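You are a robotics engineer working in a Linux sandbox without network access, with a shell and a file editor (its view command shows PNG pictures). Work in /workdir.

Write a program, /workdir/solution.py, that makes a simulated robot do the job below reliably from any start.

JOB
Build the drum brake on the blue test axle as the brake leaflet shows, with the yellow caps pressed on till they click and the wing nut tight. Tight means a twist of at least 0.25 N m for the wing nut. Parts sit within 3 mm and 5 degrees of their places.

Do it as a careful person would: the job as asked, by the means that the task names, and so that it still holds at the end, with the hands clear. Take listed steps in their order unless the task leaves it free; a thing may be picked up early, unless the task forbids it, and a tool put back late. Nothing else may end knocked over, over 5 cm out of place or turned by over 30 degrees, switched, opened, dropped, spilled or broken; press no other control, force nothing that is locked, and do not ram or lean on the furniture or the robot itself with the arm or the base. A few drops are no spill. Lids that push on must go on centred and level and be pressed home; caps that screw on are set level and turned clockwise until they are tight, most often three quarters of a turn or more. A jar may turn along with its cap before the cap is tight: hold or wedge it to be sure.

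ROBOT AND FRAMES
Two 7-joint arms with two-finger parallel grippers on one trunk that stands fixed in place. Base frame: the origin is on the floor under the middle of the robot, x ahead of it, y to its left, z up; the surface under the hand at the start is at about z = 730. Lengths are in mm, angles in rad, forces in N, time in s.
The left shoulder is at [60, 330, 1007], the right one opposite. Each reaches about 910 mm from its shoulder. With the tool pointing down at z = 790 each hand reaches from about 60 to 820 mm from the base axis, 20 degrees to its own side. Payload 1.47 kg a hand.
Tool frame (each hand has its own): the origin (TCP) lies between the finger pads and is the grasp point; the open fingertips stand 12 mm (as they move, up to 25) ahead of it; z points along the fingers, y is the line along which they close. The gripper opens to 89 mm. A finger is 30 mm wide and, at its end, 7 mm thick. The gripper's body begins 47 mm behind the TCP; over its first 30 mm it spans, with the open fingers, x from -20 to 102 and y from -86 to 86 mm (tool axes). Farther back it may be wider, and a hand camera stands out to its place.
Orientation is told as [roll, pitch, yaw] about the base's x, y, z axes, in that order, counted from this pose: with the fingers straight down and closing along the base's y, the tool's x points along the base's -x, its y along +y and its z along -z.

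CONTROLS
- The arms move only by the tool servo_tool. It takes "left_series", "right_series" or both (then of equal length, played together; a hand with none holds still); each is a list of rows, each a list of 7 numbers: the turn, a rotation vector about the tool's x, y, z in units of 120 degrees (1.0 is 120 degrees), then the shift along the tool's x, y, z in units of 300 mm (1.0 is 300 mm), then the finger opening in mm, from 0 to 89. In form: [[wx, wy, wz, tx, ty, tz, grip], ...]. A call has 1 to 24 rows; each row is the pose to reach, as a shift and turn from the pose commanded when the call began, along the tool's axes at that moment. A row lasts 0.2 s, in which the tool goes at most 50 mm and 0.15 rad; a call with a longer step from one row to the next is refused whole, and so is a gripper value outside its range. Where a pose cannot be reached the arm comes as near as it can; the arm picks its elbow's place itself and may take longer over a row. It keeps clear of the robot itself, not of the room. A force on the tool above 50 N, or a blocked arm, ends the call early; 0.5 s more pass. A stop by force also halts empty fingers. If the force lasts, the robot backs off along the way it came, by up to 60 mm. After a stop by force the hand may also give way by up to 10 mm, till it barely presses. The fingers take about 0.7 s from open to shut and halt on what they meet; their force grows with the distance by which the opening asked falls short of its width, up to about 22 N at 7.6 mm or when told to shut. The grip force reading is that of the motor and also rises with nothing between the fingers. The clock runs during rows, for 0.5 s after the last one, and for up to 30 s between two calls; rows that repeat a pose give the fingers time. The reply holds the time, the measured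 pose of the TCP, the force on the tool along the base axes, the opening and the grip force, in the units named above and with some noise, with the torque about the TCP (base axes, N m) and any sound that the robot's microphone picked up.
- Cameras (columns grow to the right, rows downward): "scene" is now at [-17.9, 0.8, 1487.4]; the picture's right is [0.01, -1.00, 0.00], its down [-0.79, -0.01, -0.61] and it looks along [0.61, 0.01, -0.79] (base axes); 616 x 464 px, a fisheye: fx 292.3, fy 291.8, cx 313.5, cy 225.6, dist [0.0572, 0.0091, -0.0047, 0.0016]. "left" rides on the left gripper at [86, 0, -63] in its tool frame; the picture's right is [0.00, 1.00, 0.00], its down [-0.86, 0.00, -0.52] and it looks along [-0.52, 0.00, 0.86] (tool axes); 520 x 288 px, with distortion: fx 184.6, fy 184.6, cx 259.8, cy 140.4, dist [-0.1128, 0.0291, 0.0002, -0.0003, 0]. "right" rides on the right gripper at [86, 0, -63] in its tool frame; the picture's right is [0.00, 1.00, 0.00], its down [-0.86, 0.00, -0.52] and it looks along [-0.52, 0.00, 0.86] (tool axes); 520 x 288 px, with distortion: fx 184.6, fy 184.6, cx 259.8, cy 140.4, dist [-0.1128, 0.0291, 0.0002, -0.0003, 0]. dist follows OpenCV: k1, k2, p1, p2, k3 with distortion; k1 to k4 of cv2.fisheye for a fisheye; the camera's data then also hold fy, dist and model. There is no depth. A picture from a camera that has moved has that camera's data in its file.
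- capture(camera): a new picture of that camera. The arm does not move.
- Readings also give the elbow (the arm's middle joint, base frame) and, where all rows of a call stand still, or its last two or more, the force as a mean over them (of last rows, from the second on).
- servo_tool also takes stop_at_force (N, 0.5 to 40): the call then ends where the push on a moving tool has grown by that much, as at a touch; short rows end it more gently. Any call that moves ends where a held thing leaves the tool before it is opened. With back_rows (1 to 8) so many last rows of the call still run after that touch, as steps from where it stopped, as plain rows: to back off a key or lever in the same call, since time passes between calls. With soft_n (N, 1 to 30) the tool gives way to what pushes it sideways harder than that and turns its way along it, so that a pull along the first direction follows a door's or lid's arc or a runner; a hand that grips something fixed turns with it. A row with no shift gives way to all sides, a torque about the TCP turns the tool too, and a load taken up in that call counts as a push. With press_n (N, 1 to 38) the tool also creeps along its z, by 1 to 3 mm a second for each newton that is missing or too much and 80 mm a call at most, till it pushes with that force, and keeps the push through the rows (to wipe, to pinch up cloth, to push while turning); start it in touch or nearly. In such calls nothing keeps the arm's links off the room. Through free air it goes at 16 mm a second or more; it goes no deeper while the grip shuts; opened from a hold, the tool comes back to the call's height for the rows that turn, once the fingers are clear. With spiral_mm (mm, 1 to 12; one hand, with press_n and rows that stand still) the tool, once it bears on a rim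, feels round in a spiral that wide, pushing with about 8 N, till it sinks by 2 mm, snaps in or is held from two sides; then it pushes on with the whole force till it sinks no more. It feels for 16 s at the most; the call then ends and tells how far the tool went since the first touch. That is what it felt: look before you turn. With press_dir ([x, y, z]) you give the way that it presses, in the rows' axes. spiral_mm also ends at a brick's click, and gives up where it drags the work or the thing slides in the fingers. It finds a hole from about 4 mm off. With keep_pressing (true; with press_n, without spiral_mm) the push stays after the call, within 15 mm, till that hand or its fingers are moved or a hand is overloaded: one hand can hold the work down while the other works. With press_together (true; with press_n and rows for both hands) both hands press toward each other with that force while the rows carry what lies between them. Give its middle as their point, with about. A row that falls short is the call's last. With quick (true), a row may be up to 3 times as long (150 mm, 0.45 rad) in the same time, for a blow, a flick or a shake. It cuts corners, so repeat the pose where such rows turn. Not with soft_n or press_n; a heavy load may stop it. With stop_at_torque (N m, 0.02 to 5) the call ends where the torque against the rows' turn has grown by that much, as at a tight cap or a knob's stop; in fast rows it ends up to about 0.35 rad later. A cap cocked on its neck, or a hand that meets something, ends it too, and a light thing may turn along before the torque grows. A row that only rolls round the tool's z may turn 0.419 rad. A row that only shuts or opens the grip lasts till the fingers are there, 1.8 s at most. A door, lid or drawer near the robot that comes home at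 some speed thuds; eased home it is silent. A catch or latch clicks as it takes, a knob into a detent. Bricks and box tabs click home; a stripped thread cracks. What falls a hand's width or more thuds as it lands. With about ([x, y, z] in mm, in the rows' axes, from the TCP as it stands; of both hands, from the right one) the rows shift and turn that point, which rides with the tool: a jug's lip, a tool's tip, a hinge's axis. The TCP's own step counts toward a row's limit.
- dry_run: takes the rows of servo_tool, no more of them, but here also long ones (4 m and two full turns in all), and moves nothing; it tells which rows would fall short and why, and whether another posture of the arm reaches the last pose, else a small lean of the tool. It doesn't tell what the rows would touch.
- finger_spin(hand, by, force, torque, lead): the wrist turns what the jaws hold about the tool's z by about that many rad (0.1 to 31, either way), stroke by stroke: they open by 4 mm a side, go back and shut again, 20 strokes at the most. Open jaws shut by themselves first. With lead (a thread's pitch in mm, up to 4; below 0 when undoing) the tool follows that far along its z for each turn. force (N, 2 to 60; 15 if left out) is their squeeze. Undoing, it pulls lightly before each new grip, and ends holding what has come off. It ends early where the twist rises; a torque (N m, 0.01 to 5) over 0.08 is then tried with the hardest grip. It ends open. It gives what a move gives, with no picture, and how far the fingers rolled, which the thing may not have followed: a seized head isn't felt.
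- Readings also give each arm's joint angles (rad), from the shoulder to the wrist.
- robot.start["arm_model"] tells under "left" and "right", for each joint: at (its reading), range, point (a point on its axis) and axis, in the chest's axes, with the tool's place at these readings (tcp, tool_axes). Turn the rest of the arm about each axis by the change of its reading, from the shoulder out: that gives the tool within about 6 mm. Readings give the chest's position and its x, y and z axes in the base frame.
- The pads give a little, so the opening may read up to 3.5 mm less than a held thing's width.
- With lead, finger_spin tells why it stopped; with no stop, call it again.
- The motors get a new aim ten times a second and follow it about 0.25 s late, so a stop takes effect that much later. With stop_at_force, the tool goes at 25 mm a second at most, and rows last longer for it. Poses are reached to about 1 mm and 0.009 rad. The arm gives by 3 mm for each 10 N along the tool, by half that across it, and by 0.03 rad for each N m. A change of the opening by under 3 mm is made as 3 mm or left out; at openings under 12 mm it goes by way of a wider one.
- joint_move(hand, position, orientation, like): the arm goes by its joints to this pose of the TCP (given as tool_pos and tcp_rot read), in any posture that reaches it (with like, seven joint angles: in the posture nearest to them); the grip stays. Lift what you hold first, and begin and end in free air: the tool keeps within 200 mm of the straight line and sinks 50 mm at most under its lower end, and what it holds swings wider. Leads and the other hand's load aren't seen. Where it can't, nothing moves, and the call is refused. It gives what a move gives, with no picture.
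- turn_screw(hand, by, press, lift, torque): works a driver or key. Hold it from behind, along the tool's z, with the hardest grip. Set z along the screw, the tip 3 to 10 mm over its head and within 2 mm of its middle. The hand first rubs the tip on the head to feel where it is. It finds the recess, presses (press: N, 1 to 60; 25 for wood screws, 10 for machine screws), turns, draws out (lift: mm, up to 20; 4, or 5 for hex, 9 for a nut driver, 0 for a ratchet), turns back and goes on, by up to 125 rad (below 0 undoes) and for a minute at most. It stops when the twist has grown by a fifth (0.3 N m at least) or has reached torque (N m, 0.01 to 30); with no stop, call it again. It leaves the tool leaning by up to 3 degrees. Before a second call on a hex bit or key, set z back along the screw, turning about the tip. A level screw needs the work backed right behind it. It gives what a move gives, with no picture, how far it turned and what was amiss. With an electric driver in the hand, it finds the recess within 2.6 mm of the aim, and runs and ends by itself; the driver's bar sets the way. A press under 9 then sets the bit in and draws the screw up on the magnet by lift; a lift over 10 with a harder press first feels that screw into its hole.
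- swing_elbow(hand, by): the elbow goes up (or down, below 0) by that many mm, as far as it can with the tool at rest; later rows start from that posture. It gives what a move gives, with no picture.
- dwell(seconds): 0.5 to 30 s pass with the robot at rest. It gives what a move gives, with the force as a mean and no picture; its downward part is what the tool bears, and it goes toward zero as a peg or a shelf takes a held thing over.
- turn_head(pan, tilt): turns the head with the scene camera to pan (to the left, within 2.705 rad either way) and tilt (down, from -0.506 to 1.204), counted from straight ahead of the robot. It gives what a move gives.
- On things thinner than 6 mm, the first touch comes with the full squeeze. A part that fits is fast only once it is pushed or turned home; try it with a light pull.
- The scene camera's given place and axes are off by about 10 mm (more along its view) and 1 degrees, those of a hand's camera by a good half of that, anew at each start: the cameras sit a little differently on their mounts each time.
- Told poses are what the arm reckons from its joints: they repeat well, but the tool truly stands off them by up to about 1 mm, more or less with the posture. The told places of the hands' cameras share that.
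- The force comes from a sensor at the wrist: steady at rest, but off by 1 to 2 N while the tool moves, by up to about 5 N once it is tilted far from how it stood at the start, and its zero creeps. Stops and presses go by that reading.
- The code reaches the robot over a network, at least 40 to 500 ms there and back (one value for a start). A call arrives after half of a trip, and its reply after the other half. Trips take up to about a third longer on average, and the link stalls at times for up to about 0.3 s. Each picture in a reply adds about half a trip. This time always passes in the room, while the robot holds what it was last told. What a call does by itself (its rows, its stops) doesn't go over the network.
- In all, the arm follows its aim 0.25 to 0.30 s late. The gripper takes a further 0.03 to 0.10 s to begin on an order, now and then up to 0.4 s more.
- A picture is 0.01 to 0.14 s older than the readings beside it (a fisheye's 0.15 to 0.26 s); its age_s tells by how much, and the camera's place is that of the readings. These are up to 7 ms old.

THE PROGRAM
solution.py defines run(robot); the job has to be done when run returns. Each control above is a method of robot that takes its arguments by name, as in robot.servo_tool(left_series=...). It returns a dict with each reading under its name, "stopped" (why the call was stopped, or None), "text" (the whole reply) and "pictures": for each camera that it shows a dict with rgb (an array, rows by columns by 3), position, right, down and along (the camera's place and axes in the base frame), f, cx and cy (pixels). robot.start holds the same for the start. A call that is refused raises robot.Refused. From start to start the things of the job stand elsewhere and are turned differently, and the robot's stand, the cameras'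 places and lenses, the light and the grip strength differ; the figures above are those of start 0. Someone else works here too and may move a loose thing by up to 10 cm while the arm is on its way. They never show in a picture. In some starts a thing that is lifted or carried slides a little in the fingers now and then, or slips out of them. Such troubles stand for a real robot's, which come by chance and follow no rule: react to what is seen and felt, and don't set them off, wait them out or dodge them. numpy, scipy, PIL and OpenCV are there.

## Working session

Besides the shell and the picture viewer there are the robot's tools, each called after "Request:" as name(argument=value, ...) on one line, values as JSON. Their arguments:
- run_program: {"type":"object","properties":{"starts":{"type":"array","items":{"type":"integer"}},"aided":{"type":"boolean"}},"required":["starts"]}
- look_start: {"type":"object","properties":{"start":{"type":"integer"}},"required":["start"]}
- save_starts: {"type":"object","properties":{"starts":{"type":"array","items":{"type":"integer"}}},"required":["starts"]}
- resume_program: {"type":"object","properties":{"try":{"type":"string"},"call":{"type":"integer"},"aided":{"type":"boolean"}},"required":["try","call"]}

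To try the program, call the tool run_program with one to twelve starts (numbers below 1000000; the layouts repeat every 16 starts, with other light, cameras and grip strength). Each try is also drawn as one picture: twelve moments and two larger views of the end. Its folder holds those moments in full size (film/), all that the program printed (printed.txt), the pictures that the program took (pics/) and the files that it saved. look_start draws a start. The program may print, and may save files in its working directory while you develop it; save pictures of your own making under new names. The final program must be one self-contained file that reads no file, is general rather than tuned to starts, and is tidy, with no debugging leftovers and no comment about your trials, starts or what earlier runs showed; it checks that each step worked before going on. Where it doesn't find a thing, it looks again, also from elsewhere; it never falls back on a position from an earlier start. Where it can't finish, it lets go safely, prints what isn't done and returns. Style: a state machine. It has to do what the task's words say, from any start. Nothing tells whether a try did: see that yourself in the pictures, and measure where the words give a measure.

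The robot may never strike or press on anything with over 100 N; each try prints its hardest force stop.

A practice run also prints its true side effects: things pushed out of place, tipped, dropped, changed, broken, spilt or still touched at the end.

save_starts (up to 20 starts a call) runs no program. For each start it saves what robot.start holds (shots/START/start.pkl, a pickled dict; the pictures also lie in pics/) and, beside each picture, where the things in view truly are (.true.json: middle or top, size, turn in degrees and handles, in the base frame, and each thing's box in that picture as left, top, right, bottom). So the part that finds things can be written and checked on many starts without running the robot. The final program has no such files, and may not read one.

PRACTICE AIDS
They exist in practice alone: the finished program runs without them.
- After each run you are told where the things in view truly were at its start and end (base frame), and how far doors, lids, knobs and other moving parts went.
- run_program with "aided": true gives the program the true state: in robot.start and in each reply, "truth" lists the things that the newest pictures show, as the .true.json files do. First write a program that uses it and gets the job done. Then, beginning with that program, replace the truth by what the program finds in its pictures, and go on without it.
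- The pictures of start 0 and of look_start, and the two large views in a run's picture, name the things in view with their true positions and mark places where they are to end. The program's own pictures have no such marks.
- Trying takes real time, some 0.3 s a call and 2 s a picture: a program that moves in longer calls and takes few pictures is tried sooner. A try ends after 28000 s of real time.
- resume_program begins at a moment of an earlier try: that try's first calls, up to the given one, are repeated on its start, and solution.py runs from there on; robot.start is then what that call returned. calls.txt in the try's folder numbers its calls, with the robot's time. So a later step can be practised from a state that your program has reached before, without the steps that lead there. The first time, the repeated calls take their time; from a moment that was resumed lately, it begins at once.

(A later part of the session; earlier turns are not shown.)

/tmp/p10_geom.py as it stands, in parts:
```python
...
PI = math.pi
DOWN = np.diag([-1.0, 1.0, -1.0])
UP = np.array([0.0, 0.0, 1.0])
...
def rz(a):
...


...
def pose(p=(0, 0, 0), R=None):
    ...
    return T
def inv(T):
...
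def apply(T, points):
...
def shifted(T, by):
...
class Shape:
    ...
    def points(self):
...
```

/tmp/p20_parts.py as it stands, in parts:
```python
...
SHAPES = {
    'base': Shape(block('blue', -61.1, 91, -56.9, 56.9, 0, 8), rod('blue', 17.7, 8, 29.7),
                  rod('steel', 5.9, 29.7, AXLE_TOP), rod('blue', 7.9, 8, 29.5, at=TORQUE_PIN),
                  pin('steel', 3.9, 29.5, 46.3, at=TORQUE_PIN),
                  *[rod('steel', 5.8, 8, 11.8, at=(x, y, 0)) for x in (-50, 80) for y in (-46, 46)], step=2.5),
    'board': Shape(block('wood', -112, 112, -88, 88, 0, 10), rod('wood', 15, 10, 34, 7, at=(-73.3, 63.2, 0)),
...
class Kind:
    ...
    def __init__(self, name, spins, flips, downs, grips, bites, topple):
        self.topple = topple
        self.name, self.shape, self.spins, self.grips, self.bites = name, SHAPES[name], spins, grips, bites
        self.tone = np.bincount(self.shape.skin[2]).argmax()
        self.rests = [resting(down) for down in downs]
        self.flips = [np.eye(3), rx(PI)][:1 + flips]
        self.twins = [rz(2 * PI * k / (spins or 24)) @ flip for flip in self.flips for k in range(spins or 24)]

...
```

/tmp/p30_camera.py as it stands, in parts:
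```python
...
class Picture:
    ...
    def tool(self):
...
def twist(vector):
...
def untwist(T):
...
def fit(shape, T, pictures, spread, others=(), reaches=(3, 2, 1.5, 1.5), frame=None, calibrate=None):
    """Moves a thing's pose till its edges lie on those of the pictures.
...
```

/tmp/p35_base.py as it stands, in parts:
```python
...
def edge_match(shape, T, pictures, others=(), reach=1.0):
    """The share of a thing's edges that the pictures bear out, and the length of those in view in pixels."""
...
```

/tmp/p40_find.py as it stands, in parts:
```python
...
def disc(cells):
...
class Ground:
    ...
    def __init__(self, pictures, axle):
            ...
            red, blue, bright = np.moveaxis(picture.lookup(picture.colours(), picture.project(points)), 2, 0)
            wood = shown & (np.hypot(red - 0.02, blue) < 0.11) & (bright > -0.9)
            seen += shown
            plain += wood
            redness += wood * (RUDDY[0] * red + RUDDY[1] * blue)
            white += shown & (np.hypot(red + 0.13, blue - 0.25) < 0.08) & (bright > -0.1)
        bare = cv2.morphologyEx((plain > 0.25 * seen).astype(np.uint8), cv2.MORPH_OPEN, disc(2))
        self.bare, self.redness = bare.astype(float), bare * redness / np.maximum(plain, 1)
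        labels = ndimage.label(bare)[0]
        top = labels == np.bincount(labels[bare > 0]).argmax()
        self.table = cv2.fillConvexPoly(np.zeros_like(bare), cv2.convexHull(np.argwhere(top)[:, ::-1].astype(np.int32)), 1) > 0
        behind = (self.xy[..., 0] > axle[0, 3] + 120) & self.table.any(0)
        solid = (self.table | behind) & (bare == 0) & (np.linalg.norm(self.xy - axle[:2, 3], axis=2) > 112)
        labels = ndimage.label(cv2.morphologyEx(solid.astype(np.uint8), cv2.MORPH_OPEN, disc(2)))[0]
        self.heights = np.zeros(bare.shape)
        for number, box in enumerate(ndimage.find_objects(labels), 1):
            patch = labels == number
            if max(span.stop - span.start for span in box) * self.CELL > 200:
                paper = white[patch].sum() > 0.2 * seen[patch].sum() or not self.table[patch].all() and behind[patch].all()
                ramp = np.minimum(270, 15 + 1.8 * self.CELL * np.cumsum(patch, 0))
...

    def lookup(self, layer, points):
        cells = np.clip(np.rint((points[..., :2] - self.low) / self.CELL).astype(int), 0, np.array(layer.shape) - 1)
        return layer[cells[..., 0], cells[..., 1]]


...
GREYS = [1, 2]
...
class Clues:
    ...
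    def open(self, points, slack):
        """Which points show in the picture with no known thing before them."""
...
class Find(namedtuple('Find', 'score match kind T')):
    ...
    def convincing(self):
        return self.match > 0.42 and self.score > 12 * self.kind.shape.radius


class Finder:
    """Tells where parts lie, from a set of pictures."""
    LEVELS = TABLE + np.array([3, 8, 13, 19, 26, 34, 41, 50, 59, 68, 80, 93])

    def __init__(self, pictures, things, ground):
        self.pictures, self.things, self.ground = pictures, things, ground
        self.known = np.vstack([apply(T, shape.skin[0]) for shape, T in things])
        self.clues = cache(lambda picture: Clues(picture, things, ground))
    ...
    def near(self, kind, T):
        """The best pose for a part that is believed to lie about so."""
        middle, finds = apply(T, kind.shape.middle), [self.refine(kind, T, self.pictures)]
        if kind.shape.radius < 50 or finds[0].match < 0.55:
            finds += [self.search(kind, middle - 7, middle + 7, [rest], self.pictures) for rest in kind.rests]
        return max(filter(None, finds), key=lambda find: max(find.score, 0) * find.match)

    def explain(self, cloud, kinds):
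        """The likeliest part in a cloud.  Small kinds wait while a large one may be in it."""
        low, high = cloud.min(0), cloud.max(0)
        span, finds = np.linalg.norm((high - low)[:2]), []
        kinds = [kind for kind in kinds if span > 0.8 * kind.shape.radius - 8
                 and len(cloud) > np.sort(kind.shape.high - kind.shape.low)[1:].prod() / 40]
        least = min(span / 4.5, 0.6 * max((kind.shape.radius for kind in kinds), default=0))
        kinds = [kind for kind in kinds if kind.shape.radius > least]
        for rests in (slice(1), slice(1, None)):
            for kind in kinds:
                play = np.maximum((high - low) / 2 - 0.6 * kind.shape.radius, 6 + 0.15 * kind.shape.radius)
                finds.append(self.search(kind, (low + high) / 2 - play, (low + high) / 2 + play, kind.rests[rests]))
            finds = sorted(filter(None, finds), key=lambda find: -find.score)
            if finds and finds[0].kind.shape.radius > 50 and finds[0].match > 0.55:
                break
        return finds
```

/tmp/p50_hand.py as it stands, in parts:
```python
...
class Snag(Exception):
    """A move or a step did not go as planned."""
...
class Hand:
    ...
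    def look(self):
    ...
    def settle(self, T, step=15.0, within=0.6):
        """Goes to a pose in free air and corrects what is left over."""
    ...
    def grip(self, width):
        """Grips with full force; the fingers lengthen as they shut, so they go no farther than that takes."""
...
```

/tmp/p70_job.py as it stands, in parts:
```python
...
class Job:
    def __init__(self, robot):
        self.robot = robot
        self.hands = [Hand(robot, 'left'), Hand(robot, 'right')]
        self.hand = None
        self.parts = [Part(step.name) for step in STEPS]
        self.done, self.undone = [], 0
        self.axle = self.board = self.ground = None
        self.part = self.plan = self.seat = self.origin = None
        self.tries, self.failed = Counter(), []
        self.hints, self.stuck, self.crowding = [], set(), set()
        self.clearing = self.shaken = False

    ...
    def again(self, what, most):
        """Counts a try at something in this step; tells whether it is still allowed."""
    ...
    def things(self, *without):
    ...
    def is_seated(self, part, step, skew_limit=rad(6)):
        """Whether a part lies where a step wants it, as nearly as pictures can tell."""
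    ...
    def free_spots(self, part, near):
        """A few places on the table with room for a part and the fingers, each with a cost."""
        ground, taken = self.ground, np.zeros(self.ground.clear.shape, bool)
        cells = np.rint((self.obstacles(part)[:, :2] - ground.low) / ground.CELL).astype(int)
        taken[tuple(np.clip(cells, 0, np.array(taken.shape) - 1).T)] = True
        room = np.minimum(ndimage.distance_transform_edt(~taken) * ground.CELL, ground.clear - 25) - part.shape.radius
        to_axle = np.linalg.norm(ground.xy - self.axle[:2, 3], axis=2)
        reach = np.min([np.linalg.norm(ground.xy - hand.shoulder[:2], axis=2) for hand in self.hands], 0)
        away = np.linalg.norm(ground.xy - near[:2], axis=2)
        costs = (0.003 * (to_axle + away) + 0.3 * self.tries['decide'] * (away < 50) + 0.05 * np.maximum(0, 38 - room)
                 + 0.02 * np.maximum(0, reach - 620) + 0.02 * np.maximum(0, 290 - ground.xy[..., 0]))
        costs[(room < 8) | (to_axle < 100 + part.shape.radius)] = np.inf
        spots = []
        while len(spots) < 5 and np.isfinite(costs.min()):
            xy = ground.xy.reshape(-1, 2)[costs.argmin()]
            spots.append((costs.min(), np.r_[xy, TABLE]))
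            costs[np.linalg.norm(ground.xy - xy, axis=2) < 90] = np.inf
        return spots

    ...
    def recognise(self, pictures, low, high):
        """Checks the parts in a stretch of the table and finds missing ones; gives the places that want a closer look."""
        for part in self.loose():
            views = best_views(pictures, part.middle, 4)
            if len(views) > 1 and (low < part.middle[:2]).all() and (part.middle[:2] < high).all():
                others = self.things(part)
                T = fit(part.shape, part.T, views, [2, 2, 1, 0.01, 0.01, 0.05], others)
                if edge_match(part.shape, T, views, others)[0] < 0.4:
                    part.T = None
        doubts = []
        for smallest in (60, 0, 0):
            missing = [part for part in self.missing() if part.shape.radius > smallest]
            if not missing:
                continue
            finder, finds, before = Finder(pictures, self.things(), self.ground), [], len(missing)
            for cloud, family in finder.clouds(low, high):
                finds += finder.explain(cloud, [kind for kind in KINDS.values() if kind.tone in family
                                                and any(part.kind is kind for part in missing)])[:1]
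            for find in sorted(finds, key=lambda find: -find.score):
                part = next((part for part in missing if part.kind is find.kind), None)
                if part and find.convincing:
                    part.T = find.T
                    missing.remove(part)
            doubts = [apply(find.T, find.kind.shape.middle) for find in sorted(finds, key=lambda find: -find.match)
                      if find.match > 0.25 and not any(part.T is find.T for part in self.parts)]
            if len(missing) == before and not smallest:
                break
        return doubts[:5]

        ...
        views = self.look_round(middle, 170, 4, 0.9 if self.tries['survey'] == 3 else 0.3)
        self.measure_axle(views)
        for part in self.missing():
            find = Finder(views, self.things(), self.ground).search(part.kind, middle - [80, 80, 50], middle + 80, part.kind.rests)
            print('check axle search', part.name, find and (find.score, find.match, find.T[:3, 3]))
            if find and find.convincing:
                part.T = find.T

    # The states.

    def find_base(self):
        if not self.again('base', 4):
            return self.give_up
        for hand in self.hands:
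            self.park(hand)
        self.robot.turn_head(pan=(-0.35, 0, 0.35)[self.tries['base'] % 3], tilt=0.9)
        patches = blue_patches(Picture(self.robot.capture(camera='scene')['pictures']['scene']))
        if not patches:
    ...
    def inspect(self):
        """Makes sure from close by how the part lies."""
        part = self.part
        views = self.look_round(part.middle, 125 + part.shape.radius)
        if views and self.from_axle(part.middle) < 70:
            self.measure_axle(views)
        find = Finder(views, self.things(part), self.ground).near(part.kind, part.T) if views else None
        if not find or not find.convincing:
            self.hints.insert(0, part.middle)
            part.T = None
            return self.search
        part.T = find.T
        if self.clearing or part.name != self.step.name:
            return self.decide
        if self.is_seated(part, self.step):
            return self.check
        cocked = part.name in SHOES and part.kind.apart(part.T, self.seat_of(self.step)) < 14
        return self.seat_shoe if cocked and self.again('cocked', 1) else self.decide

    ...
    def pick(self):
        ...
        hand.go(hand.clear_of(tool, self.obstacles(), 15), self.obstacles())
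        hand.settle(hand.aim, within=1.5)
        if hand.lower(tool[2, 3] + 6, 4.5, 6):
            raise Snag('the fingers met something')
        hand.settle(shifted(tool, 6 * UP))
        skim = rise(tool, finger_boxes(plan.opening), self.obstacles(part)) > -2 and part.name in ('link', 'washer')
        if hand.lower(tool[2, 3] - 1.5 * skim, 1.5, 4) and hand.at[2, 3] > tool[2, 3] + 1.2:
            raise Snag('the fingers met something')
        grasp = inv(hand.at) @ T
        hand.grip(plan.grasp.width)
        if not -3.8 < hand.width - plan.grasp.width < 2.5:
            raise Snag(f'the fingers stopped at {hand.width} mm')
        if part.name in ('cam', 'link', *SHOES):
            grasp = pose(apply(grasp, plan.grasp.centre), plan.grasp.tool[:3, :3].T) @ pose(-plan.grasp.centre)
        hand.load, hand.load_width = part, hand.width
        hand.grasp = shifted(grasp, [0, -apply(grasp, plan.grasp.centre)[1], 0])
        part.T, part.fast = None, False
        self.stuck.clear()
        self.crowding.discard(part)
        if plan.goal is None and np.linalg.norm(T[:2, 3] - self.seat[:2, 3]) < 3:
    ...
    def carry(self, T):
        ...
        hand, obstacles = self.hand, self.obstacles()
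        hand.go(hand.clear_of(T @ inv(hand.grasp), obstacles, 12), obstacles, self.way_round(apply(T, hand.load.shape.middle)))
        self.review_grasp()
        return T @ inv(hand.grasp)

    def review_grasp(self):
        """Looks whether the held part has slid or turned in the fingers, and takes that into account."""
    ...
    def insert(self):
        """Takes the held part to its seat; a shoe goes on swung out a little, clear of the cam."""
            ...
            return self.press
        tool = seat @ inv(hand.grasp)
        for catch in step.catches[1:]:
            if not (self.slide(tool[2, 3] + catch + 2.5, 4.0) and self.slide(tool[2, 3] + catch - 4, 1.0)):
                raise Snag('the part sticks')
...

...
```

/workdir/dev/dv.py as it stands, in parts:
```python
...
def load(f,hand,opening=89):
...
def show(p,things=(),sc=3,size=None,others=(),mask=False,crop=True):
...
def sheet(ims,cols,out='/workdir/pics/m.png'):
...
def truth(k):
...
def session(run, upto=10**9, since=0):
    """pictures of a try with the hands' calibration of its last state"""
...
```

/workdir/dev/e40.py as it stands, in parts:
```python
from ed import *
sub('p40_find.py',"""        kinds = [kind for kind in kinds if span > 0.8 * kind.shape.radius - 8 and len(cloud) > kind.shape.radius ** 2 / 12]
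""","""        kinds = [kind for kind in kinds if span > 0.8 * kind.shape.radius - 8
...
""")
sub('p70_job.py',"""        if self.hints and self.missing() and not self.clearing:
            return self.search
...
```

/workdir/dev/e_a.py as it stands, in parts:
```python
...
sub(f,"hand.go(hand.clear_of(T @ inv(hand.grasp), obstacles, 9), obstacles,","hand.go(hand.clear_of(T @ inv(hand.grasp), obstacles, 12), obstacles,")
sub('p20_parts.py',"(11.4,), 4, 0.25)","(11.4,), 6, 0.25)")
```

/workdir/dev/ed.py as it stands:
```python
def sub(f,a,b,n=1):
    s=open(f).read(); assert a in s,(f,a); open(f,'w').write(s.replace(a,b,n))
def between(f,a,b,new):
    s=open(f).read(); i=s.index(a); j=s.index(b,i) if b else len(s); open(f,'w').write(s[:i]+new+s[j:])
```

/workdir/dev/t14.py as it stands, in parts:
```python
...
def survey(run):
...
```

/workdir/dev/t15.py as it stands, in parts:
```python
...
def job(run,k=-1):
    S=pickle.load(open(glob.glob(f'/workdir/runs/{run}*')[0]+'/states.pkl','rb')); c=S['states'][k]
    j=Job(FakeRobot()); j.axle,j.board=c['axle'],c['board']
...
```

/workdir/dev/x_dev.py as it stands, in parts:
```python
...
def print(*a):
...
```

View /workdir/pics/m.png

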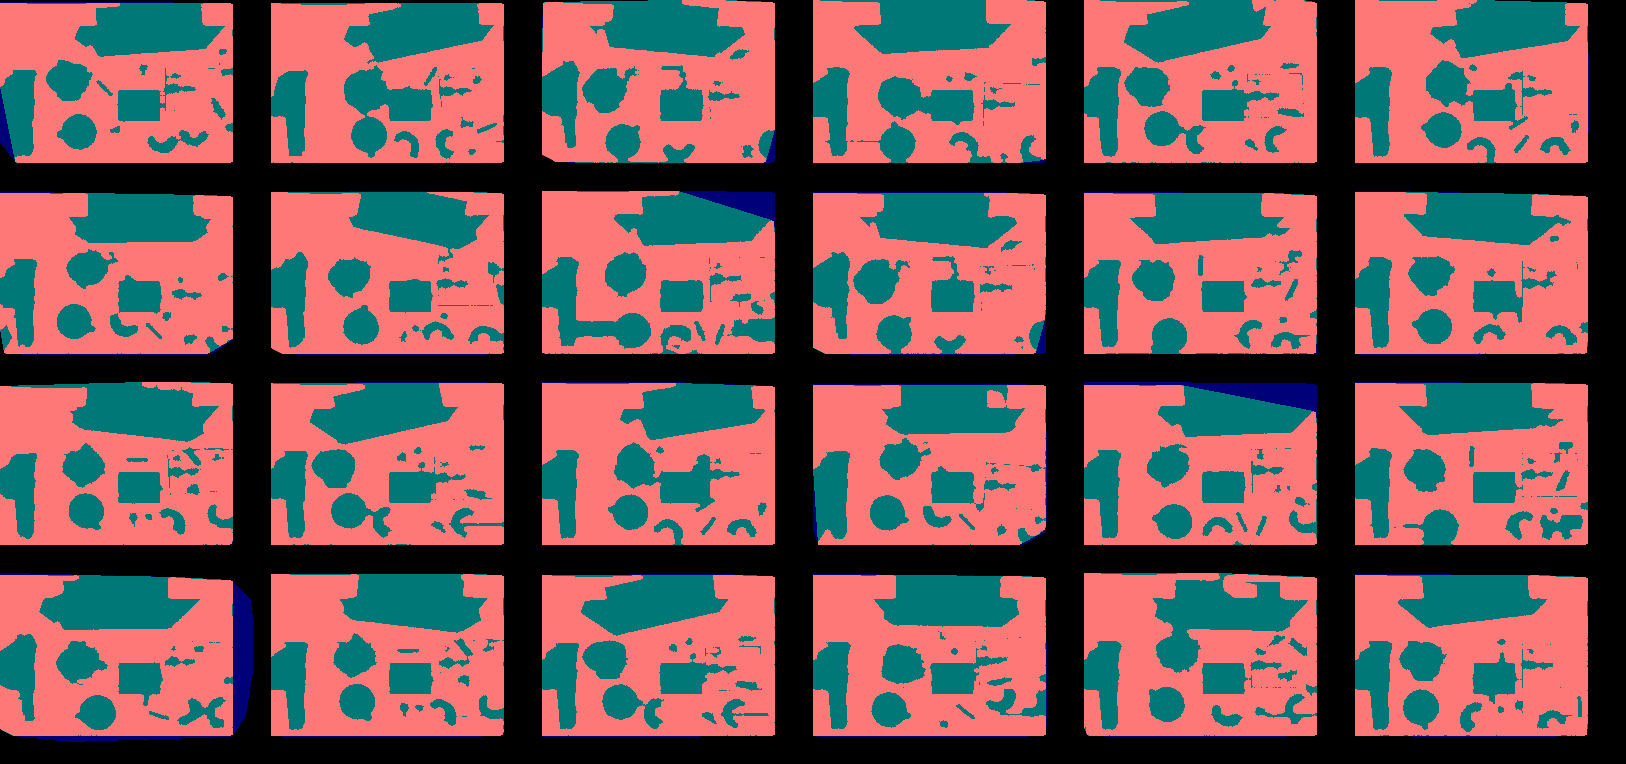

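```bash
cd /workdir/dev && cat > e1.py <<'E'
from ed import *
f='p40_find.py'
sub(f,"""        labels = ndimage.label(bare)[0]
        top = labels == np.bincount(labels[bare > 0]).argmax()
        self.table = cv2.fillConvexPoly(np.zeros_like(bare), cv2.convexHull(np.argwhere(top)[:, ::-1].astype(np.int32)), 1) > 0
""","""        self.table = self.rectangle(plain > 0.8 * seen)
""")
sub(f,"""    def lookup(self, layer, points):
        cells = np.clip(np.rint((points[..., :2] - self.low)""","""    @staticmethod
    def rectangle(mask):
        \"\"\"The rectangle round the bulk of a mask.\"\"\"
        labels = ndimage.label(ndimage.binary_opening(mask, disc(2)))[0]
        sizes = np.bincount(labels[labels > 0])
        bulk = sizes[labels] > 0.2 * sizes.max()
        bulk &= np.outer(*[count > 0.15 * count.max() for count in (bulk.sum(1), bulk.sum(0))])
        corners = cv2.boxPoints(cv2.minAreaRect(np.argwhere(bulk)[:, ::-1].astype(np.int32)))
        return cv2.fillConvexPoly(np.zeros(mask.shape, np.uint8), np.rint(corners).astype(np.int32), 1) > 0

    def lookup(self, layer, points):
        cells = np.clip(np.rint((points[..., :2] - self.low)""")
sub(f,"""        return self.match > 0.42 and self.score > 12 * self.kind.shape.radius
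""","""        return self.match > 0.42 and self.score > 12 * self.kind.shape.radius

    @property
    def certain(self):
        return self.match > (0.72 if self.kind.large else 0.62)

    @property
    def merit(self):
        return max(self.score, 0) * self.match
""")
sub(f,"""        if kind.shape.radius < 50 or finds[0].match < 0.55:
""","""        if not (kind.large and finds[0].certain):
""")
sub(f,"""key=lambda find: max(find.score, 0) * find.match)""","""key=lambda find: find.merit)""")
sub(f,"""        least = min(span / 4.5, 0.6 * max((kind.shape.radius for kind in kinds), default=0))
        kinds = [kind for kind in kinds if kind.shape.radius > least]
""","""        kinds = [kind for kind in kinds if kind.large and span > 80] or kinds
""")
sub(f,"""            finds = sorted(filter(None, finds), key=lambda find: -find.score)
            if finds and finds[0].kind.shape.radius > 50 and finds[0].match > 0.55:
""","""            finds = sorted(filter(None, finds), key=lambda find: -find.merit)
            if finds and finds[0].kind.large and finds[0].match > 0.62:
""")
f='p20_parts.py'
sub(f,"""        self.topple = topple
        self.name, self.shape, self.spins, self.grips, self.bites = name, SHAPES[name], spins, grips, bites
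""","""        self.name, self.shape, self.spins, self.grips, self.bites = name, SHAPES[name], spins, grips, bites
        self.topple, self.large = topple, self.shape.radius > 50
""")
f='p70_job.py'
sub(f,"for smallest in (60, 0, 0):","for smallest in (60, 50, 0, 0):")
sub(f,"for find in sorted(finds, key=lambda find: -find.score):\n                part = next","for find in sorted(finds, key=lambda find: -find.merit):\n                part = next")
sub(f,"""        find = Finder(views, self.things(part), self.ground).near(part.kind, part.T) if views else None
        if not find or not find.convincing:
""","""        finder = Finder(views, self.things(part), self.ground)
        find = finder.near(part.kind, part.T) if views else None
        if not find or not find.certain and self.mistaken(part, find, finder) or not find.convincing:
""")
sub(f,"""    # The states.
""","""    def mistaken(self, part, find, finder):
        \"\"\"Whether what was taken for a part is rather another of like size and colour; if so, that one is noted there.\"\"\"
        if part.kind.tone not in GREYS or self.is_seated(part, self.step):
            return False
        rivals = [(finder.near(other.kind, pose(part.middle - other.shape.middle)), other) for other in self.parts
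                  if other not in (part, *self.done) and other.kind.tone in GREYS and 0.6 < other.shape.radius / part.shape.radius < 1.6]
        print('check rivals', [(other.name, round(rival.score), round(rival.match, 2)) for rival, other in rivals])
        rival, other = max(rivals, key=lambda entry: entry[0].merit, default=(find, part))
        if rival.merit <= 1.15 * find.merit or not rival.convincing:
            return False
        if other.T is not None:
            self.hints.insert(0, other.middle)
        other.T = rival.T
        return True

    # The states.
""")
E
python3 e1.py && cat > t29.py <<'E'
from dv import *
from t15 import job
S,H,P,g=session('036_start332')
ks=[k for k,s in enumerate(S) if s['state']=='inspect' and s['parts'][s['part']][0]=='cam'][:3]
for k in ks:
    j=job('036_start332',k); V=[p for p in P if S[k]['call']<p.number<=S[k+1]['call']]
    part=j.part; t=time.time(); f=Finder(V,j.things(part),j.ground); find=f.near(part.kind,part.T)
    print(k,len(V),find.score,find.match,j.mistaken(part,find,f),j.hints,time.time()-t)
E
timeout 300 python3 t29.py; (timeout 500 python3 t14.py 036_start332 036_start326 035_start313 > /tmp/a.txt &  timeout 500 python3 t14.py 036_start333 036_start329 036_start324 > /tmp/b.txt; wait; cat /tmp/a.txt /tmp/b.txt)
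```

```text
check rivals [('link', -191, np.float64(0.32)), ('sleeve', 1556, np.float64(0.78)), ('nut', 936, np.float64(0.43))]
18 3 1004.3854300963085 0.48736120239659764 True [array([722.98,  27.41, 745.61])] 2.8271095752716064
check rivals [('link', -255, np.float64(0.3)), ('sleeve', 1516, np.float64(0.78)), ('nut', 851, np.float64(0.43))]
24 3 1106.685387491656 0.5171104084863499 True [array([722.98,  27.41, 745.61])] 2.1641178131103516
check rivals [('link', -207, np.float64(0.31)), ('sleeve', 1580, np.float64(0.8)), ('nut', 921, np.float64(0.43))]
29 3 1006.9230217023046 0.5154077247123334 True [array([722.98,  27.41, 745.61])] 1.9961562156677246
036_start332 32 cpu 173 rss 702 foreign 7463 ['cam 4', 'sleeve MISSING'] [[394.0, 17.0, 744.0], [652.0, 174.0, 759.0]]
036_start326 32 cpu 122 rss 812 foreign 8546 [] [[729.0, 11.0, 744.0]]
035_start313 32 cpu 96 rss 812 foreign 7576 [] [[864.0, 366.0, 755.0]]
036_start333 32 cpu 108 rss 524 foreign 7263 [] [[355.0, 207.0, 741.0]]
036_start329 32 cpu 119 rss 734 foreign 7785 [] [[864.0, 370.0, 761.0]]
036_start324 32 cpu 81 rss 734 foreign 7068 [] [[882.0, -170.0, 745.0], [896.0, 256.0, 756.0]]
```

```bash
cd /workdir/dev && cat > t30.py <<'E'
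import t14
from dv import *
import dv
_e=Finder.explain
def ex(s,cloud,kinds):
    t=time.process_time(); fs=_e(s,cloud,kinds)
    if fs: print('cloud',len(cloud),cloud.min(0),cloud.max(0),'; '.join('%s %.0f %.2f'%(f.kind.name,f.score,f.match) for f in fs[:4]),'%.0fs'%(time.process_time()-t),flush=True)
    return fs
Finder.explain=ex
t14.survey(sys.argv[1])
E
timeout 500 python3 t30.py 036_start332; python3 -c "
from dv import *
for n,T,t in truth(332): print(n,t['centre'],t['yaw'])
" | grep "sleeve\|cam"; grep -h "axle" /workdir/runs/036_start332/trace.txt | head -2
```

```text
cloud 9548 [369.82 152.98 733.  ] [504.82 302.98 771.  ] plate 42202 0.82 2s
cloud 5397 [546.82  95.98 733.  ] [675.82 236.98 771.  ] drum 18443 0.68 2s
cloud 1948 [ 438.82 -246.02  733.  ] [ 516.82 -147.02  771.  ] trailing shoe 11590 0.77; leading shoe 8606 0.58 5s
cloud 1727 [ 420.82 -372.02  733.  ] [ 507.82 -291.02  771.  ] leading shoe 11361 0.71; trailing shoe 8708 0.61 1s
cloud 743 [555.82 113.98 733.  ] [669.82 224.98 810.  ] sleeve 373 0.30; cam 322 0.25; nut 122 0.22 23s
cloud 344 [399.82 -96.02 733.  ] [459.82 -33.02 756.  ] spring 2475 0.74; spring 2449 0.73; cap 363 0.57; cap 228 0.52 1s
cloud 296 [ 537.82 -234.02  733.  ] [ 561.82 -153.02  771.  ] spring 2010 0.62; spring 2007 0.61; cap 343 0.55; cap 192 0.53 1s
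cloud 236 [ 609.82 -150.02  738.  ] [ 642.82 -114.02  771.  ] washer 1506 0.68; cap 299 0.40; cap 265 0.41 1s
cloud 223 [372.82   5.98 733.  ] [408.82  26.98 771.  ] cam 1142 0.54; cam 1119 0.51; nut 687 0.43; link 569 0.41 1s
cloud 180 [ 552.82 -384.02  733.  ] [ 573.82 -363.02  764.  ] cap 885 0.80; cap 828 0.58; washer 189 0.39 0s
cloud 177 [ 615.82 -216.02  738.  ] [ 639.82 -174.02  771.  ] link 1251 0.71; cam 697 0.34; sleeve 510 0.37; sleeve 421 0.37 1s
cloud 146 [561.82 -63.02 738.  ] [582.82 -27.02 771.  ] nut 1882 0.62; nut 884 0.47; cam 786 0.42; sleeve 620 0.46 1s
cloud 127 [651.82 -33.02 733.  ] [675.82 -15.02 756.  ] cap 518 0.45; cap 486 0.42; washer -208 0.33 1s
cloud 114 [702.82  17.98 733.  ] [729.82  35.98 771.  ] cam 1073 0.61; sleeve 329 0.42; cam 275 0.40; sleeve -53 0.31 1s
cloud 743 [555.82 113.98 733.  ] [669.82 224.98 810.  ] sleeve 373 0.30 2s
cloud 223 [372.82   5.98 733.  ] [408.82  26.98 771.  ] sleeve 528 0.42; sleeve 116 0.28 0s
036_start332 32 cpu 142 rss 710 foreign 7463 ['cam 4', 'sleeve MISSING'] [[394.0, 17.0, 744.0], [652.0, 174.0, 759.0]]
cam [721.0, 27.0, 752.0] 93.0
sleeve [397.0, 17.0, 744.0] -64.0
     axle [559.4   0.6 730.3][  0.   0. -90.] seat [ 0.  0. 30.][0. 0. 0.]
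     axle [559.    0.2 730.4][  0.    0.  -89.7] seat [ -0.4 -41.7  15. ][ 0.   0.  -0.2]
```

```bash
cd /workdir/dev && sed -n '/^class Picture/,/^def fit/p' p30_camera.py | head -130; sed -n '/^def fit/,$p' p30_camera.py; sed -n '/^def edge_match/,/^def /p' p35_base.py
```

```text
class Picture:
    def __init__(self, data, hand=None):
        self.hand = hand
        self.opening = hand.width if hand else None
        self.told = pose(data['position'], Rotation.from_matrix(
            np.column_stack([data['right'], data['down'], data['along']])).as_matrix())
        self.focal = np.array([data['f'], data.get('fy', data['f'])], float)
        self.centre = np.array([data['cx'], data['cy']], float)
        self.dist = np.array(data['dist'], float)
        self.rgb = cv2.GaussianBlur(np.asarray(data['rgb'], np.float32), (0, 0), 0.6)
        self.size = np.array(self.rgb.shape[1::-1])

    def logs(self):
        """For each pixel: how red, how blue and how bright it is, as logarithms."""
        r, g, b = np.moveaxis(np.log(self.rgb + 4), 2, 0)
        return np.dstack([r - g, b - g, g])

    def colours(self):
        """The logs as they differ from those of the wood nearby, which takes out the cast of sun and shade."""
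        colours = self.logs() - (self.hand.wood if self.hand else wood_colour([self]))
        cool, ruddy = colours @ COOL, colours @ RUDDY
        wood = np.float32((np.abs(cool + 0.02) < 0.16) & (np.abs(ruddy - 0.015) < 0.06) & (colours[..., 2] > -0.7))
        cast = cv2.GaussianBlur(cool * wood, (0, 0), 9) / (cv2.GaussianBlur(wood, (0, 0), 9) + 0.08)
        return colours - cast[..., None] * COOL

    @property
    def camera(self):
        return self.told @ self.hand.mount if self.hand else self.told

    @property
    def eye(self):
        return self.camera[:3, 3]

    @property
    def tool(self):
        return self.told @ inv(LENS)

    def pixels(self, local):
        """Where points given in the axes of a hand's camera show."""
        k1, k2, p1, p2, _ = self.dist
        depth = np.maximum(local[..., 2], 1.0)
        x, y = local[..., 0] / depth, local[..., 1] / depth
        r2 = np.minimum(x * x + y * y, 6.0)
        gain = 1 + k1 * r2 + k2 * r2 * r2
        return self.centre + self.focal * np.stack([x * gain + 2 * p1 * x * y + p2 * (r2 + 2 * x * x),
                                                    y * gain + 2 * p2 * x * y + p1 * (r2 + 2 * y * y)], -1)

    @cached_property
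    def tones(self):
        """For each material, the log of how likely it is to give each pixel, in tenths."""
        red, blue, bright = cv2.split(self.colours())
        likely = np.full((len(TONES), *bright.shape), 0.15, np.float32)
        for layer, streaks in zip(likely, TONES.values()):
            for start, end, width, level, spread, share in streaks:
                u, v, du, dv = red - start[0], blue - start[1], end[0] - start[0], end[1] - start[1]
                along = np.clip((u * du + v * dv) / (du * du + dv * dv), 0, 1)
                miss = ((u - along * du) ** 2 + (v - along * dv) ** 2) / width ** 2 + ((bright - level) / spread) ** 2
                layer += share / (2 * PI * width * spread * (math.hypot(du, dv) + 2.5 * width)) * np.exp(-0.5 * np.minimum(miss, 40))
        return tenths(np.log(likely))

    @cached_property
    def contrasts(self):
        """For each of the BINS directions, what an edge across it is worth near each pixel, in tenths."""
        dx, dy = (cv2.Sobel(self.rgb, cv2.CV_32F, *order, scale=1 / 8) for order in ((1, 0), (0, 1)))
        xx, xy, yy = (dx * dx).sum(2), (dx * dy).sum(2), (dy * dy).sum(2)
        layers = []
        for angle in np.arange(BINS) * PI / BINS:
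            c, s = math.cos(angle), math.sin(angle)
            power = c * c * xx + 2 * c * s * xy + s * s * yy
            layer = power / (power + 50) * (power / (xx + yy + 1e-3)) ** 4
            layers.append(cv2.GaussianBlur(cv2.dilate(layer, np.ones((3, 3))), (0, 0), 0.8) - 0.5 * cv2.blur(layer, (15, 15)))
        return tenths(EDGE_WORTH * (np.array(layers) - 0.3))

    def project(self, points):
        return self.pixels(apply(inv(self.camera), points))

    def rays(self, pixels):
        plain = ((np.asarray(pixels, float) - self.centre) / self.focal).reshape(-1, 1, 2)
        if self.hand:
            flat = cv2.undistortPointsIter(plain, np.eye(3), self.dist, None, None, (cv2.TERM_CRITERIA_COUNT, 30, 0))
        else:
            flat = cv2.fisheye.undistortPoints(plain, np.eye(3), self.dist)
        return unit(np.c_[flat[:, 0], np.ones(len(flat))] @ self.camera[:3, :3].T)

    def on_level(self, pixels, z):
        rays = self.rays(pixels)
        return self.eye + rays * ((z - self.eye[2]) / np.minimum(rays[:, 2:], -0.05))

    @cached_property
    def unmasked(self):
        """The pixels that the hand's own fingers leave free."""
        mask = np.zeros(self.rgb.shape[:2], np.uint8)
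        mask[2:-2, 2:-2] = 1
        for corners in box_corners(finger_boxes(self.opening) + [[-0.5], [0.5]]):
            outline = self.project(apply(self.tool, corners))
            cv2.fillConvexPoly(mask, cv2.convexHull(np.rint(outline).astype(np.int32)), 0)
        return mask > 0

    def lookup(self, image, pixels):
        cells = np.clip(np.rint(pixels).astype(int), 0, self.size - 1)
        return image[cells[..., 1], cells[..., 0]]

    def sees(self, pixels):
        return self.lookup(self.unmasked, pixels)

    def shows(self, points):
        """Which points of the room lie in the picture and clear of the fingers."""
        return self.sees(self.project(points)) & ((points - self.eye) @ self.camera[:3, 2] > 20)

    def hidden(self, points, things):
        hidden = np.zeros(len(points), bool)
        for shape, T in things:
            back = inv(T)
            hidden[~hidden] = shape.hides(apply(back, points[~hidden]), apply(back, self.eye))
        return hidden

    def outline(self, shape, T, others=()):
        """The edges of a thing that show in this picture: points and directions in its own frame."""
        points, tangents = shape.outline(apply(inv(T), self.eye))
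        world = apply(T, points)
        shown = self.shows(world)
        shown[shown] = ~self.hidden(world[shown], others)
        return points[shown], tangents[shown]

    def across(self, T, points, tangents):
        """The pixels of edge points, the edges' normals there and their lengths in pixels for each mm."""
        pixels = self.project(apply(T, points))
        along = (self.project(apply(T, points + 0.1 * tangents)) - pixels) * 10
        return pixels, unit(along) @ [[0, 1], [-1, 0]], np.linalg.norm(along, axis=1)

def fit(shape, T, pictures, spread, others=(), reaches=(3, 2, 1.5, 1.5), frame=None, calibrate=None):
    """Moves a thing's pose till its edges lie on those of the pictures.

    spread tells how far it may shift along and turn about the axes of frame (by default the room's, at the
    thing's middle).  With calibrate, that hand's camera mount is fitted along with it."""
    frame = pose(apply(T, shape.middle)) if frame is None else frame
    held, change = inv(frame) @ T, np.eye(4)
    stiffness = 1 / np.r_[spread, MOUNT_SPREAD] ** 2
    free = 12 if calibrate else 6
    for step, reach in enumerate(reaches):
        pivot = frame @ change
        T = pivot @ held
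        if step % 2 == 0:
            outlines = [picture.outline(shape, T, others) for picture in pictures]
        normal = np.diag(stiffness)
        pull = -stiffness * np.r_[untwist(change), untwist(calibrate.mount if calibrate else np.eye(4))]
        for picture, (points, tangents) in zip(pictures, outlines):
            if len(points) < 4:
                continue
            pixels, normals, length = picture.across(T, points, tangents)
            offset, weight = picture.nearest_edges(pixels, normals, reach)
            weight *= EDGE_WEIGHT * np.minimum(1, length * shape.step / 2) / (1 + (2.5 * offset / reach) ** 2)
            local = apply(inv(picture.camera) @ T, points)
            gain = np.column_stack([((picture.pixels(local + 0.01 * axis) - pixels) * normals).sum(1) * 100
                                    for axis in np.eye(3)])
            own = gain @ picture.camera[:3, :3].T @ pivot[:3, :3]
            slopes = np.hstack([own, np.cross(apply(held, points), own), -gain, -np.cross(local, gain)])
            normal += slopes.T @ (slopes * weight[:, None])
            pull += slopes.T @ (weight * offset)
        move = np.linalg.solve(normal[:free, :free], pull[:free])
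        change = change @ twist(move[:6])
        if calibrate:
            calibrate.mount = calibrate.mount @ twist(move[6:])
    return frame @ change @ held
def edge_match(shape, T, pictures, others=(), reach=1.0):
    """The share of a thing's edges that the pictures bear out, and the length of those in view in pixels."""
    met = total = 0.0
    for picture in pictures:
        points, tangents = picture.outline(shape, T, others)
        if len(points):
            pixels, normals, length = picture.across(T, points, tangents)
            offset, weight = picture.nearest_edges(pixels, normals, reach + 0.5)
            met += (weight * length / (1 + (offset / reach) ** 4)).sum() * shape.step
            total += length.sum() * shape.step
    return met / max(total, 1), total


def calibrate(hand, pictures, near):
```

```bash
cd /workdir/dev && cat > t31.py <<'E'
from dv import *
from t15 import job
ims=[]
for d in sorted(glob.glob('/workdir/runs/03[56]_start*')):
    run=d.split('/')[-1]
    St=pickle.load(open(d+'/states.pkl','rb'))['states']
    for k,s in enumerate(St):
        if s['state']!='drop_on': continue
        S,H,P,g=session(run,s['call'],St[k-1]['call']); p=P[-1]; j=job(run,k); sh=SHAPES['spring']
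        held=p.tool@inv(pose([0,0,12.3+0.5],rz(PI/2)@DOWN)); frame=pose(held[:3,3],p.tool[:3,:3]); out=[]
        down=-p.tool[2,:3]*[1,0,1]; spread=np.r_[0.3+2*np.abs(down),0.01,0.1,0.01]; Ts=[]
        for a in (-0.9,-0.6,-0.3,0,0.3,0.6,0.9):
            st=frame@twist(np.r_[0,0,0,0,a,0]); T=fit(sh,st@inv(frame)@held,[p],spread,j.things(),(4,3,2,1.5,1.2,1.2),st)
            out.append('%.2f(%+.2f)'%(edge_match(sh,T,[p],j.things())[0],untwist(inv(frame)@T@inv(held)@frame)[4])); Ts.append(T)
        print(run,k,*out,flush=True)
        if run[-3:] in ('324','322','333'): ims.append(show(p,[(sh,Ts[3])],size=(700,300)))
sheet(ims,2)
E
timeout 500 python3 t31.py
```

```text
035_start306 56 0.68(-0.89) 0.67(-0.54) 0.74(-0.26) 0.76(+0.03) 0.73(+0.27) 0.68(+0.62) 0.75(+0.90)
035_start306 66 0.67(-0.90) 0.71(-0.51) 0.76(-0.24) 0.82(+0.02) 0.78(+0.21) 0.69(+0.55) 0.75(+0.87)
035_start307 59 0.63(-0.89) 0.64(-0.57) 0.74(-0.25) 0.73(-0.06) 0.57(+0.30) 0.58(+0.52) 0.58(+0.92)
035_start307 69 0.59(-0.89) 0.64(-0.52) 0.68(-0.23) 0.75(+0.01) 0.68(+0.27) 0.74(+0.67) 0.74(+0.77)
035_start308 52 0.35(-0.90) 0.39(-0.60) 0.37(-0.33) 0.43(+0.10) 0.44(+0.38) 0.44(+0.60) 0.42(+0.89)
035_start308 62 0.60(-0.91) 0.57(-0.50) 0.63(-0.24) 0.77(+0.04) 0.59(+0.27) 0.55(+0.56) 0.71(+0.85)
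035_start311 63 0.55(-0.90) 0.53(-0.59) 0.54(-0.30) 0.54(-0.01) 0.50(+0.24) 0.43(+0.61) 0.42(+0.93)
035_start311 73 0.52(-0.91) 0.51(-0.58) 0.59(-0.22) 0.62(+0.04) 0.64(+0.35) 0.66(+0.51) 0.67(+0.87)
035_start312 58 0.73(-0.90) 0.72(-0.58) 0.81(-0.24) 0.92(+0.02) 0.85(+0.24) 0.81(+0.54) 0.78(+0.91)
035_start312 68 0.66(-0.91) 0.68(-0.56) 0.73(-0.24) 0.85(+0.01) 0.75(+0.19) 0.71(+0.54) 0.69(+0.90)
035_start313 47 0.54(-0.92) 0.65(-0.51) 0.73(-0.17) 0.81(-0.00) 0.74(+0.24) 0.68(+0.53) 0.70(+0.94)
035_start314 70 0.54(-0.91) 0.62(-0.49) 0.67(-0.30) 0.80(+0.03) 0.72(+0.16) 0.80(+0.61) 0.66(+0.87)
035_start314 80 0.39(-0.86) 0.38(-0.63) 0.36(-0.41) 0.40(+0.08) 0.41(+0.34) 0.46(+0.62) 0.42(+0.98)
035_start315 53 0.47(-0.89) 0.46(-0.57) 0.52(-0.29) 0.56(+0.04) 0.58(+0.27) 0.63(+0.57) 0.60(+0.85)
035_start315 63 0.51(-0.88) 0.61(-0.58) 0.57(-0.22) 0.71(+0.01) 0.61(+0.33) 0.71(+0.62) 0.63(+0.93)
036_start322 189 0.68(-0.99) 0.72(-0.48) 0.78(-0.19) 0.84(+0.03) 0.81(+0.12) 0.85(+0.71) 0.83(+0.80)
036_start322 199 0.50(-0.89) 0.48(-0.58) 0.50(-0.23) 0.56(+0.07) 0.53(+0.29) 0.57(+0.59) 0.56(+0.89)
036_start324 52 0.39(-0.90) 0.40(-0.59) 0.39(-0.22) 0.47(+0.06) 0.50(+0.35) 0.53(+0.63) 0.50(+0.88)
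036_start324 71 0.46(-0.92) 0.47(-0.53) 0.48(-0.27) 0.50(+0.05) 0.52(+0.35) 0.57(+0.73) 0.56(+0.80)
036_start328 58 0.63(-0.91) 0.63(-0.59) 0.69(-0.20) 0.75(+0.03) 0.71(+0.24) 0.75(+0.67) 0.74(+0.81)
036_start328 68 0.58(-0.97) 0.61(-0.50) 0.68(-0.22) 0.73(+0.01) 0.64(+0.24) 0.72(+0.67) 0.73(+0.82)
036_start329 53 0.43(-0.88) 0.42(-0.64) 0.42(-0.26) 0.46(+0.14) 0.51(+0.34) 0.61(+0.63) 0.59(+0.92)
036_start329 68 0.53(-0.87) 0.49(-0.64) 0.75(-0.26) 0.51(+0.03) 0.58(+0.36) 0.54(+0.55) 0.50(+0.92)
036_start333 142 0.62(-0.93) 0.79(-0.48) 0.80(-0.34) 0.86(-0.03) 0.58(+0.32) 0.62(+0.54) 0.60(+0.98)
036_start333 152 0.56(-0.88) 0.57(-0.55) 0.66(-0.26) 0.63(+0.00) 0.57(+0.34) 0.54(+0.58) 0.55(+0.86)
036_start335 78 0.46(-0.91) 0.46(-0.58) 0.52(-0.23) 0.56(+0.05) 0.60(+0.35) 0.64(+0.67) 0.64(+0.86)
036_start335 88 0.58(-0.90) 0.56(-0.61) 0.52(-0.27) 0.59(+0.02) 0.63(+0.41) 0.60(+0.56) 0.60(+0.95)
```

View /workdir/pics/m.png

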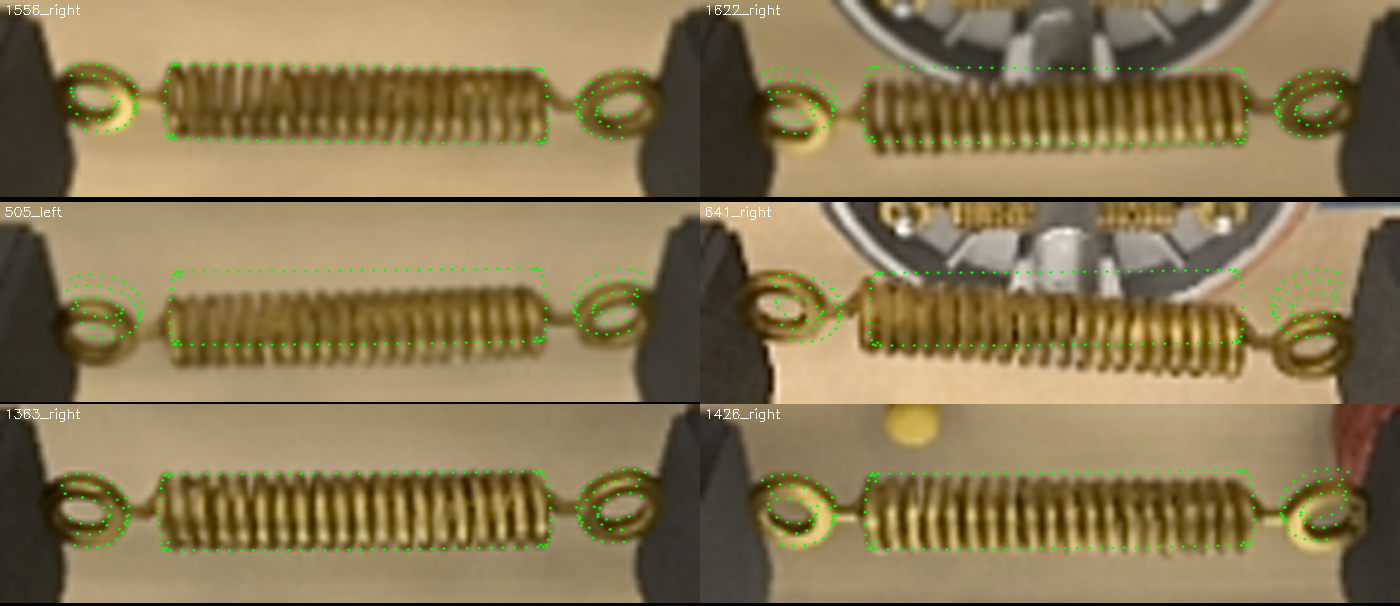

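```bash
cd /workdir/dev && cat > e2.py <<'E'
from ed import *
f='p70_job.py'
sub(f,"""        grasp = inv(hand.at) @ T
        hand.grip(plan.grasp.width)
""","""        grasp = inv(hand.at) @ T
        self.eyes = self.spring_eyes(grasp) if part.name == 'spring' and plan.goal is None else None
        hand.grip(plan.grasp.width)
""")
sub(f,"""        self.review_grasp()
        return T @ inv(hand.grasp)
""","""        if self.eyes is None:
            self.review_grasp()
        return T @ inv(hand.grasp)

    def spring_eyes(self, grasp):
        \"\"\"How far each eye of a spring between the fingers shows to the side of where a grasp has it.\"\"\"
        hand, shape, others = self.hand, SHAPES['spring'], self.things(self.part)
        views, held = [hand.look()], hand.at @ grasp
        fits = [fit(shape, start, views, [0.5, 2, 0.01, 0.05, 1e-4, 0.05], others, (3, 2, 1.5, 1.2, 1.2), start)
                for side in (0, -2, 2, -4, 4) for spin in (0, -0.06, 0.06) for start in [held @ pose([0, side, 0], rz(spin))]]
        T = max(fits, key=lambda T: edge_match(shape, T, views, others)[0])
        print('check eyes', apply(inv(held) @ T, np.array([(-34, 0, 0), (34, 0, 0)]))[:, 1], edge_match(shape, T, views, others))
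        return apply(inv(held) @ T, np.array([(-34, 0, 0), (34, 0, 0)]))[:, 1]
""")
sub(f,"""        tool = seat @ inv(hand.grasp)
        hand.settle(shifted(tool, (self.plan.fall + 4) * UP))
""","""        if np.abs(self.spring_eyes(hand.grasp) - self.eyes).max() > 1.5 and self.again('askew', 3):
            raise Snag('the spring has shifted in the fingers')
        tool = seat @ inv(hand.grasp)
        hand.settle(shifted(tool, (self.plan.fall + 4) * UP))
""")
sub(f,"self.part = self.plan = self.seat = self.origin = None","self.part = self.plan = self.seat = self.origin = self.eyes = None")
sub(f,"""        costs[(room < 8) | (to_axle < 100 + part.shape.radius)] = np.inf
""","""        costs[(room < 8) | (to_axle < 100 + part.shape.radius) | (ground.xy[..., 0] > self.axle[0, 3] + 220)] = np.inf
""")
E
python3 e2.py && cat > t32.py <<'E'
from dv import *
from t15 import job
class H0:
    pass
for d in sorted(glob.glob('/workdir/runs/03[56]_start*')):
    run=d.split('/')[-1]
    St=pickle.load(open(d+'/states.pkl','rb'))['states']
    for k,s in enumerate(St):
        if s['state']!='drop_on': continue
        S,H,P,g=session(run,s['call'],St[k-1]['call']); p=P[-1]; j=job(run,k)
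        h=H0(); h.at=p.tool; h.look=lambda: p; j.hand=h
        print(run,k,p.side,end=' '); j.spring_eyes(inv(pose([0,0,12.3+0.5],rz(PI/2)@DOWN)))
E
timeout 500 python3 t32.py
```

```text
035_start306 56 right check eyes [0.01 1.14] (np.float64(0.7515654617338919), np.float64(371.0710574587258))
035_start306 66 right check eyes [0.2  2.12] (np.float64(0.7733255675625393), np.float64(366.47197740198123))
035_start307 59 left check eyes [2.27 1.13] (np.float64(0.8428651935645366), np.float64(373.0711147987694))
035_start307 69 right check eyes [1.45 0.37] (np.float64(0.7694449471484804), np.float64(380.927362784765))
035_start308 52 left check eyes [4.92 2.52] (np.float64(0.7575212966777795), np.float64(379.5681611837922))
035_start308 62 right check eyes [1.61 1.19] (np.float64(0.7350967489767664), np.float64(369.72079472489304))
035_start311 63 right check eyes [1.68 2.55] (np.float64(0.7790218683208388), np.float64(411.99549764782887))
035_start311 73 left check eyes [1.56 3.75] (np.float64(0.822590487857011), np.float64(381.67169797582017))
035_start312 58 right check eyes [0.31 2.59] (np.float64(0.8775118490008998), np.float64(371.9861947474117))
035_start312 68 right check eyes [1.77 1.38] (np.float64(0.8571047045919657), np.float64(373.1242008318265))
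035_start313 47 right check eyes [1.56 2.5 ] (np.float64(0.8143797142955627), np.float64(359.2007900219673))
035_start314 70 right check eyes [1.59 2.34] (np.float64(0.7702208531842801), np.float64(403.4423466186936))
035_start314 80 right check eyes [3.03 2.76] (np.float64(0.7357658570960769), np.float64(398.85576149924395))
035_start315 53 left check eyes [3.93 3.2 ] (np.float64(0.8395534616554076), np.float64(391.7714006372956))
035_start315 63 left check eyes [3.05 1.06] (np.float64(0.8107156918542165), np.float64(399.1711287417103))
036_start322 189 right check eyes [ 1.07 -0.34] (np.float64(0.8324144327850922), np.float64(370.70148353124995))
036_start322 199 right check eyes [1.25 3.44] (np.float64(0.7706722576790428), np.float64(362.88825167286655))
036_start324 52 left check eyes [2.65 4.35] (np.float64(0.8047946510575041), np.float64(351.0038627422915))
036_start324 71 right check eyes [7.05 0.91] (np.float64(0.7615594522392136), np.float64(345.8453602837434))
036_start328 58 right check eyes [0.18 1.64] (np.float64(0.7564827582533333), np.float64(376.9179153121164))
036_start328 68 right check eyes [ 1.2  -0.15] (np.float64(0.7122192595646554), np.float64(378.86249977109077))
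036_start329 53 left check eyes [3.23 3.93] (np.float64(0.7720026987412901), np.float64(382.39780613341884))
036_start329 68 left check eyes [1.18 2.48] (np.float64(0.7411452034893528), np.float64(385.0289706077292))
036_start333 142 right check eyes [1.65 1.69] (np.float64(0.8604502195130135), np.float64(373.00398971308744))
036_start333 152 right check eyes [2.44 0.56] (np.float64(0.7329449595087426), np.float64(375.66581438113735))
036_start335 78 left check eyes [3.18 5.48] (np.float64(0.8006566814227862), np.float64(390.9693407622806))
036_start335 88 right check eyes [1.8  1.99] (np.float64(0.8065782870226099), np.float64(402.45904319965473))
```

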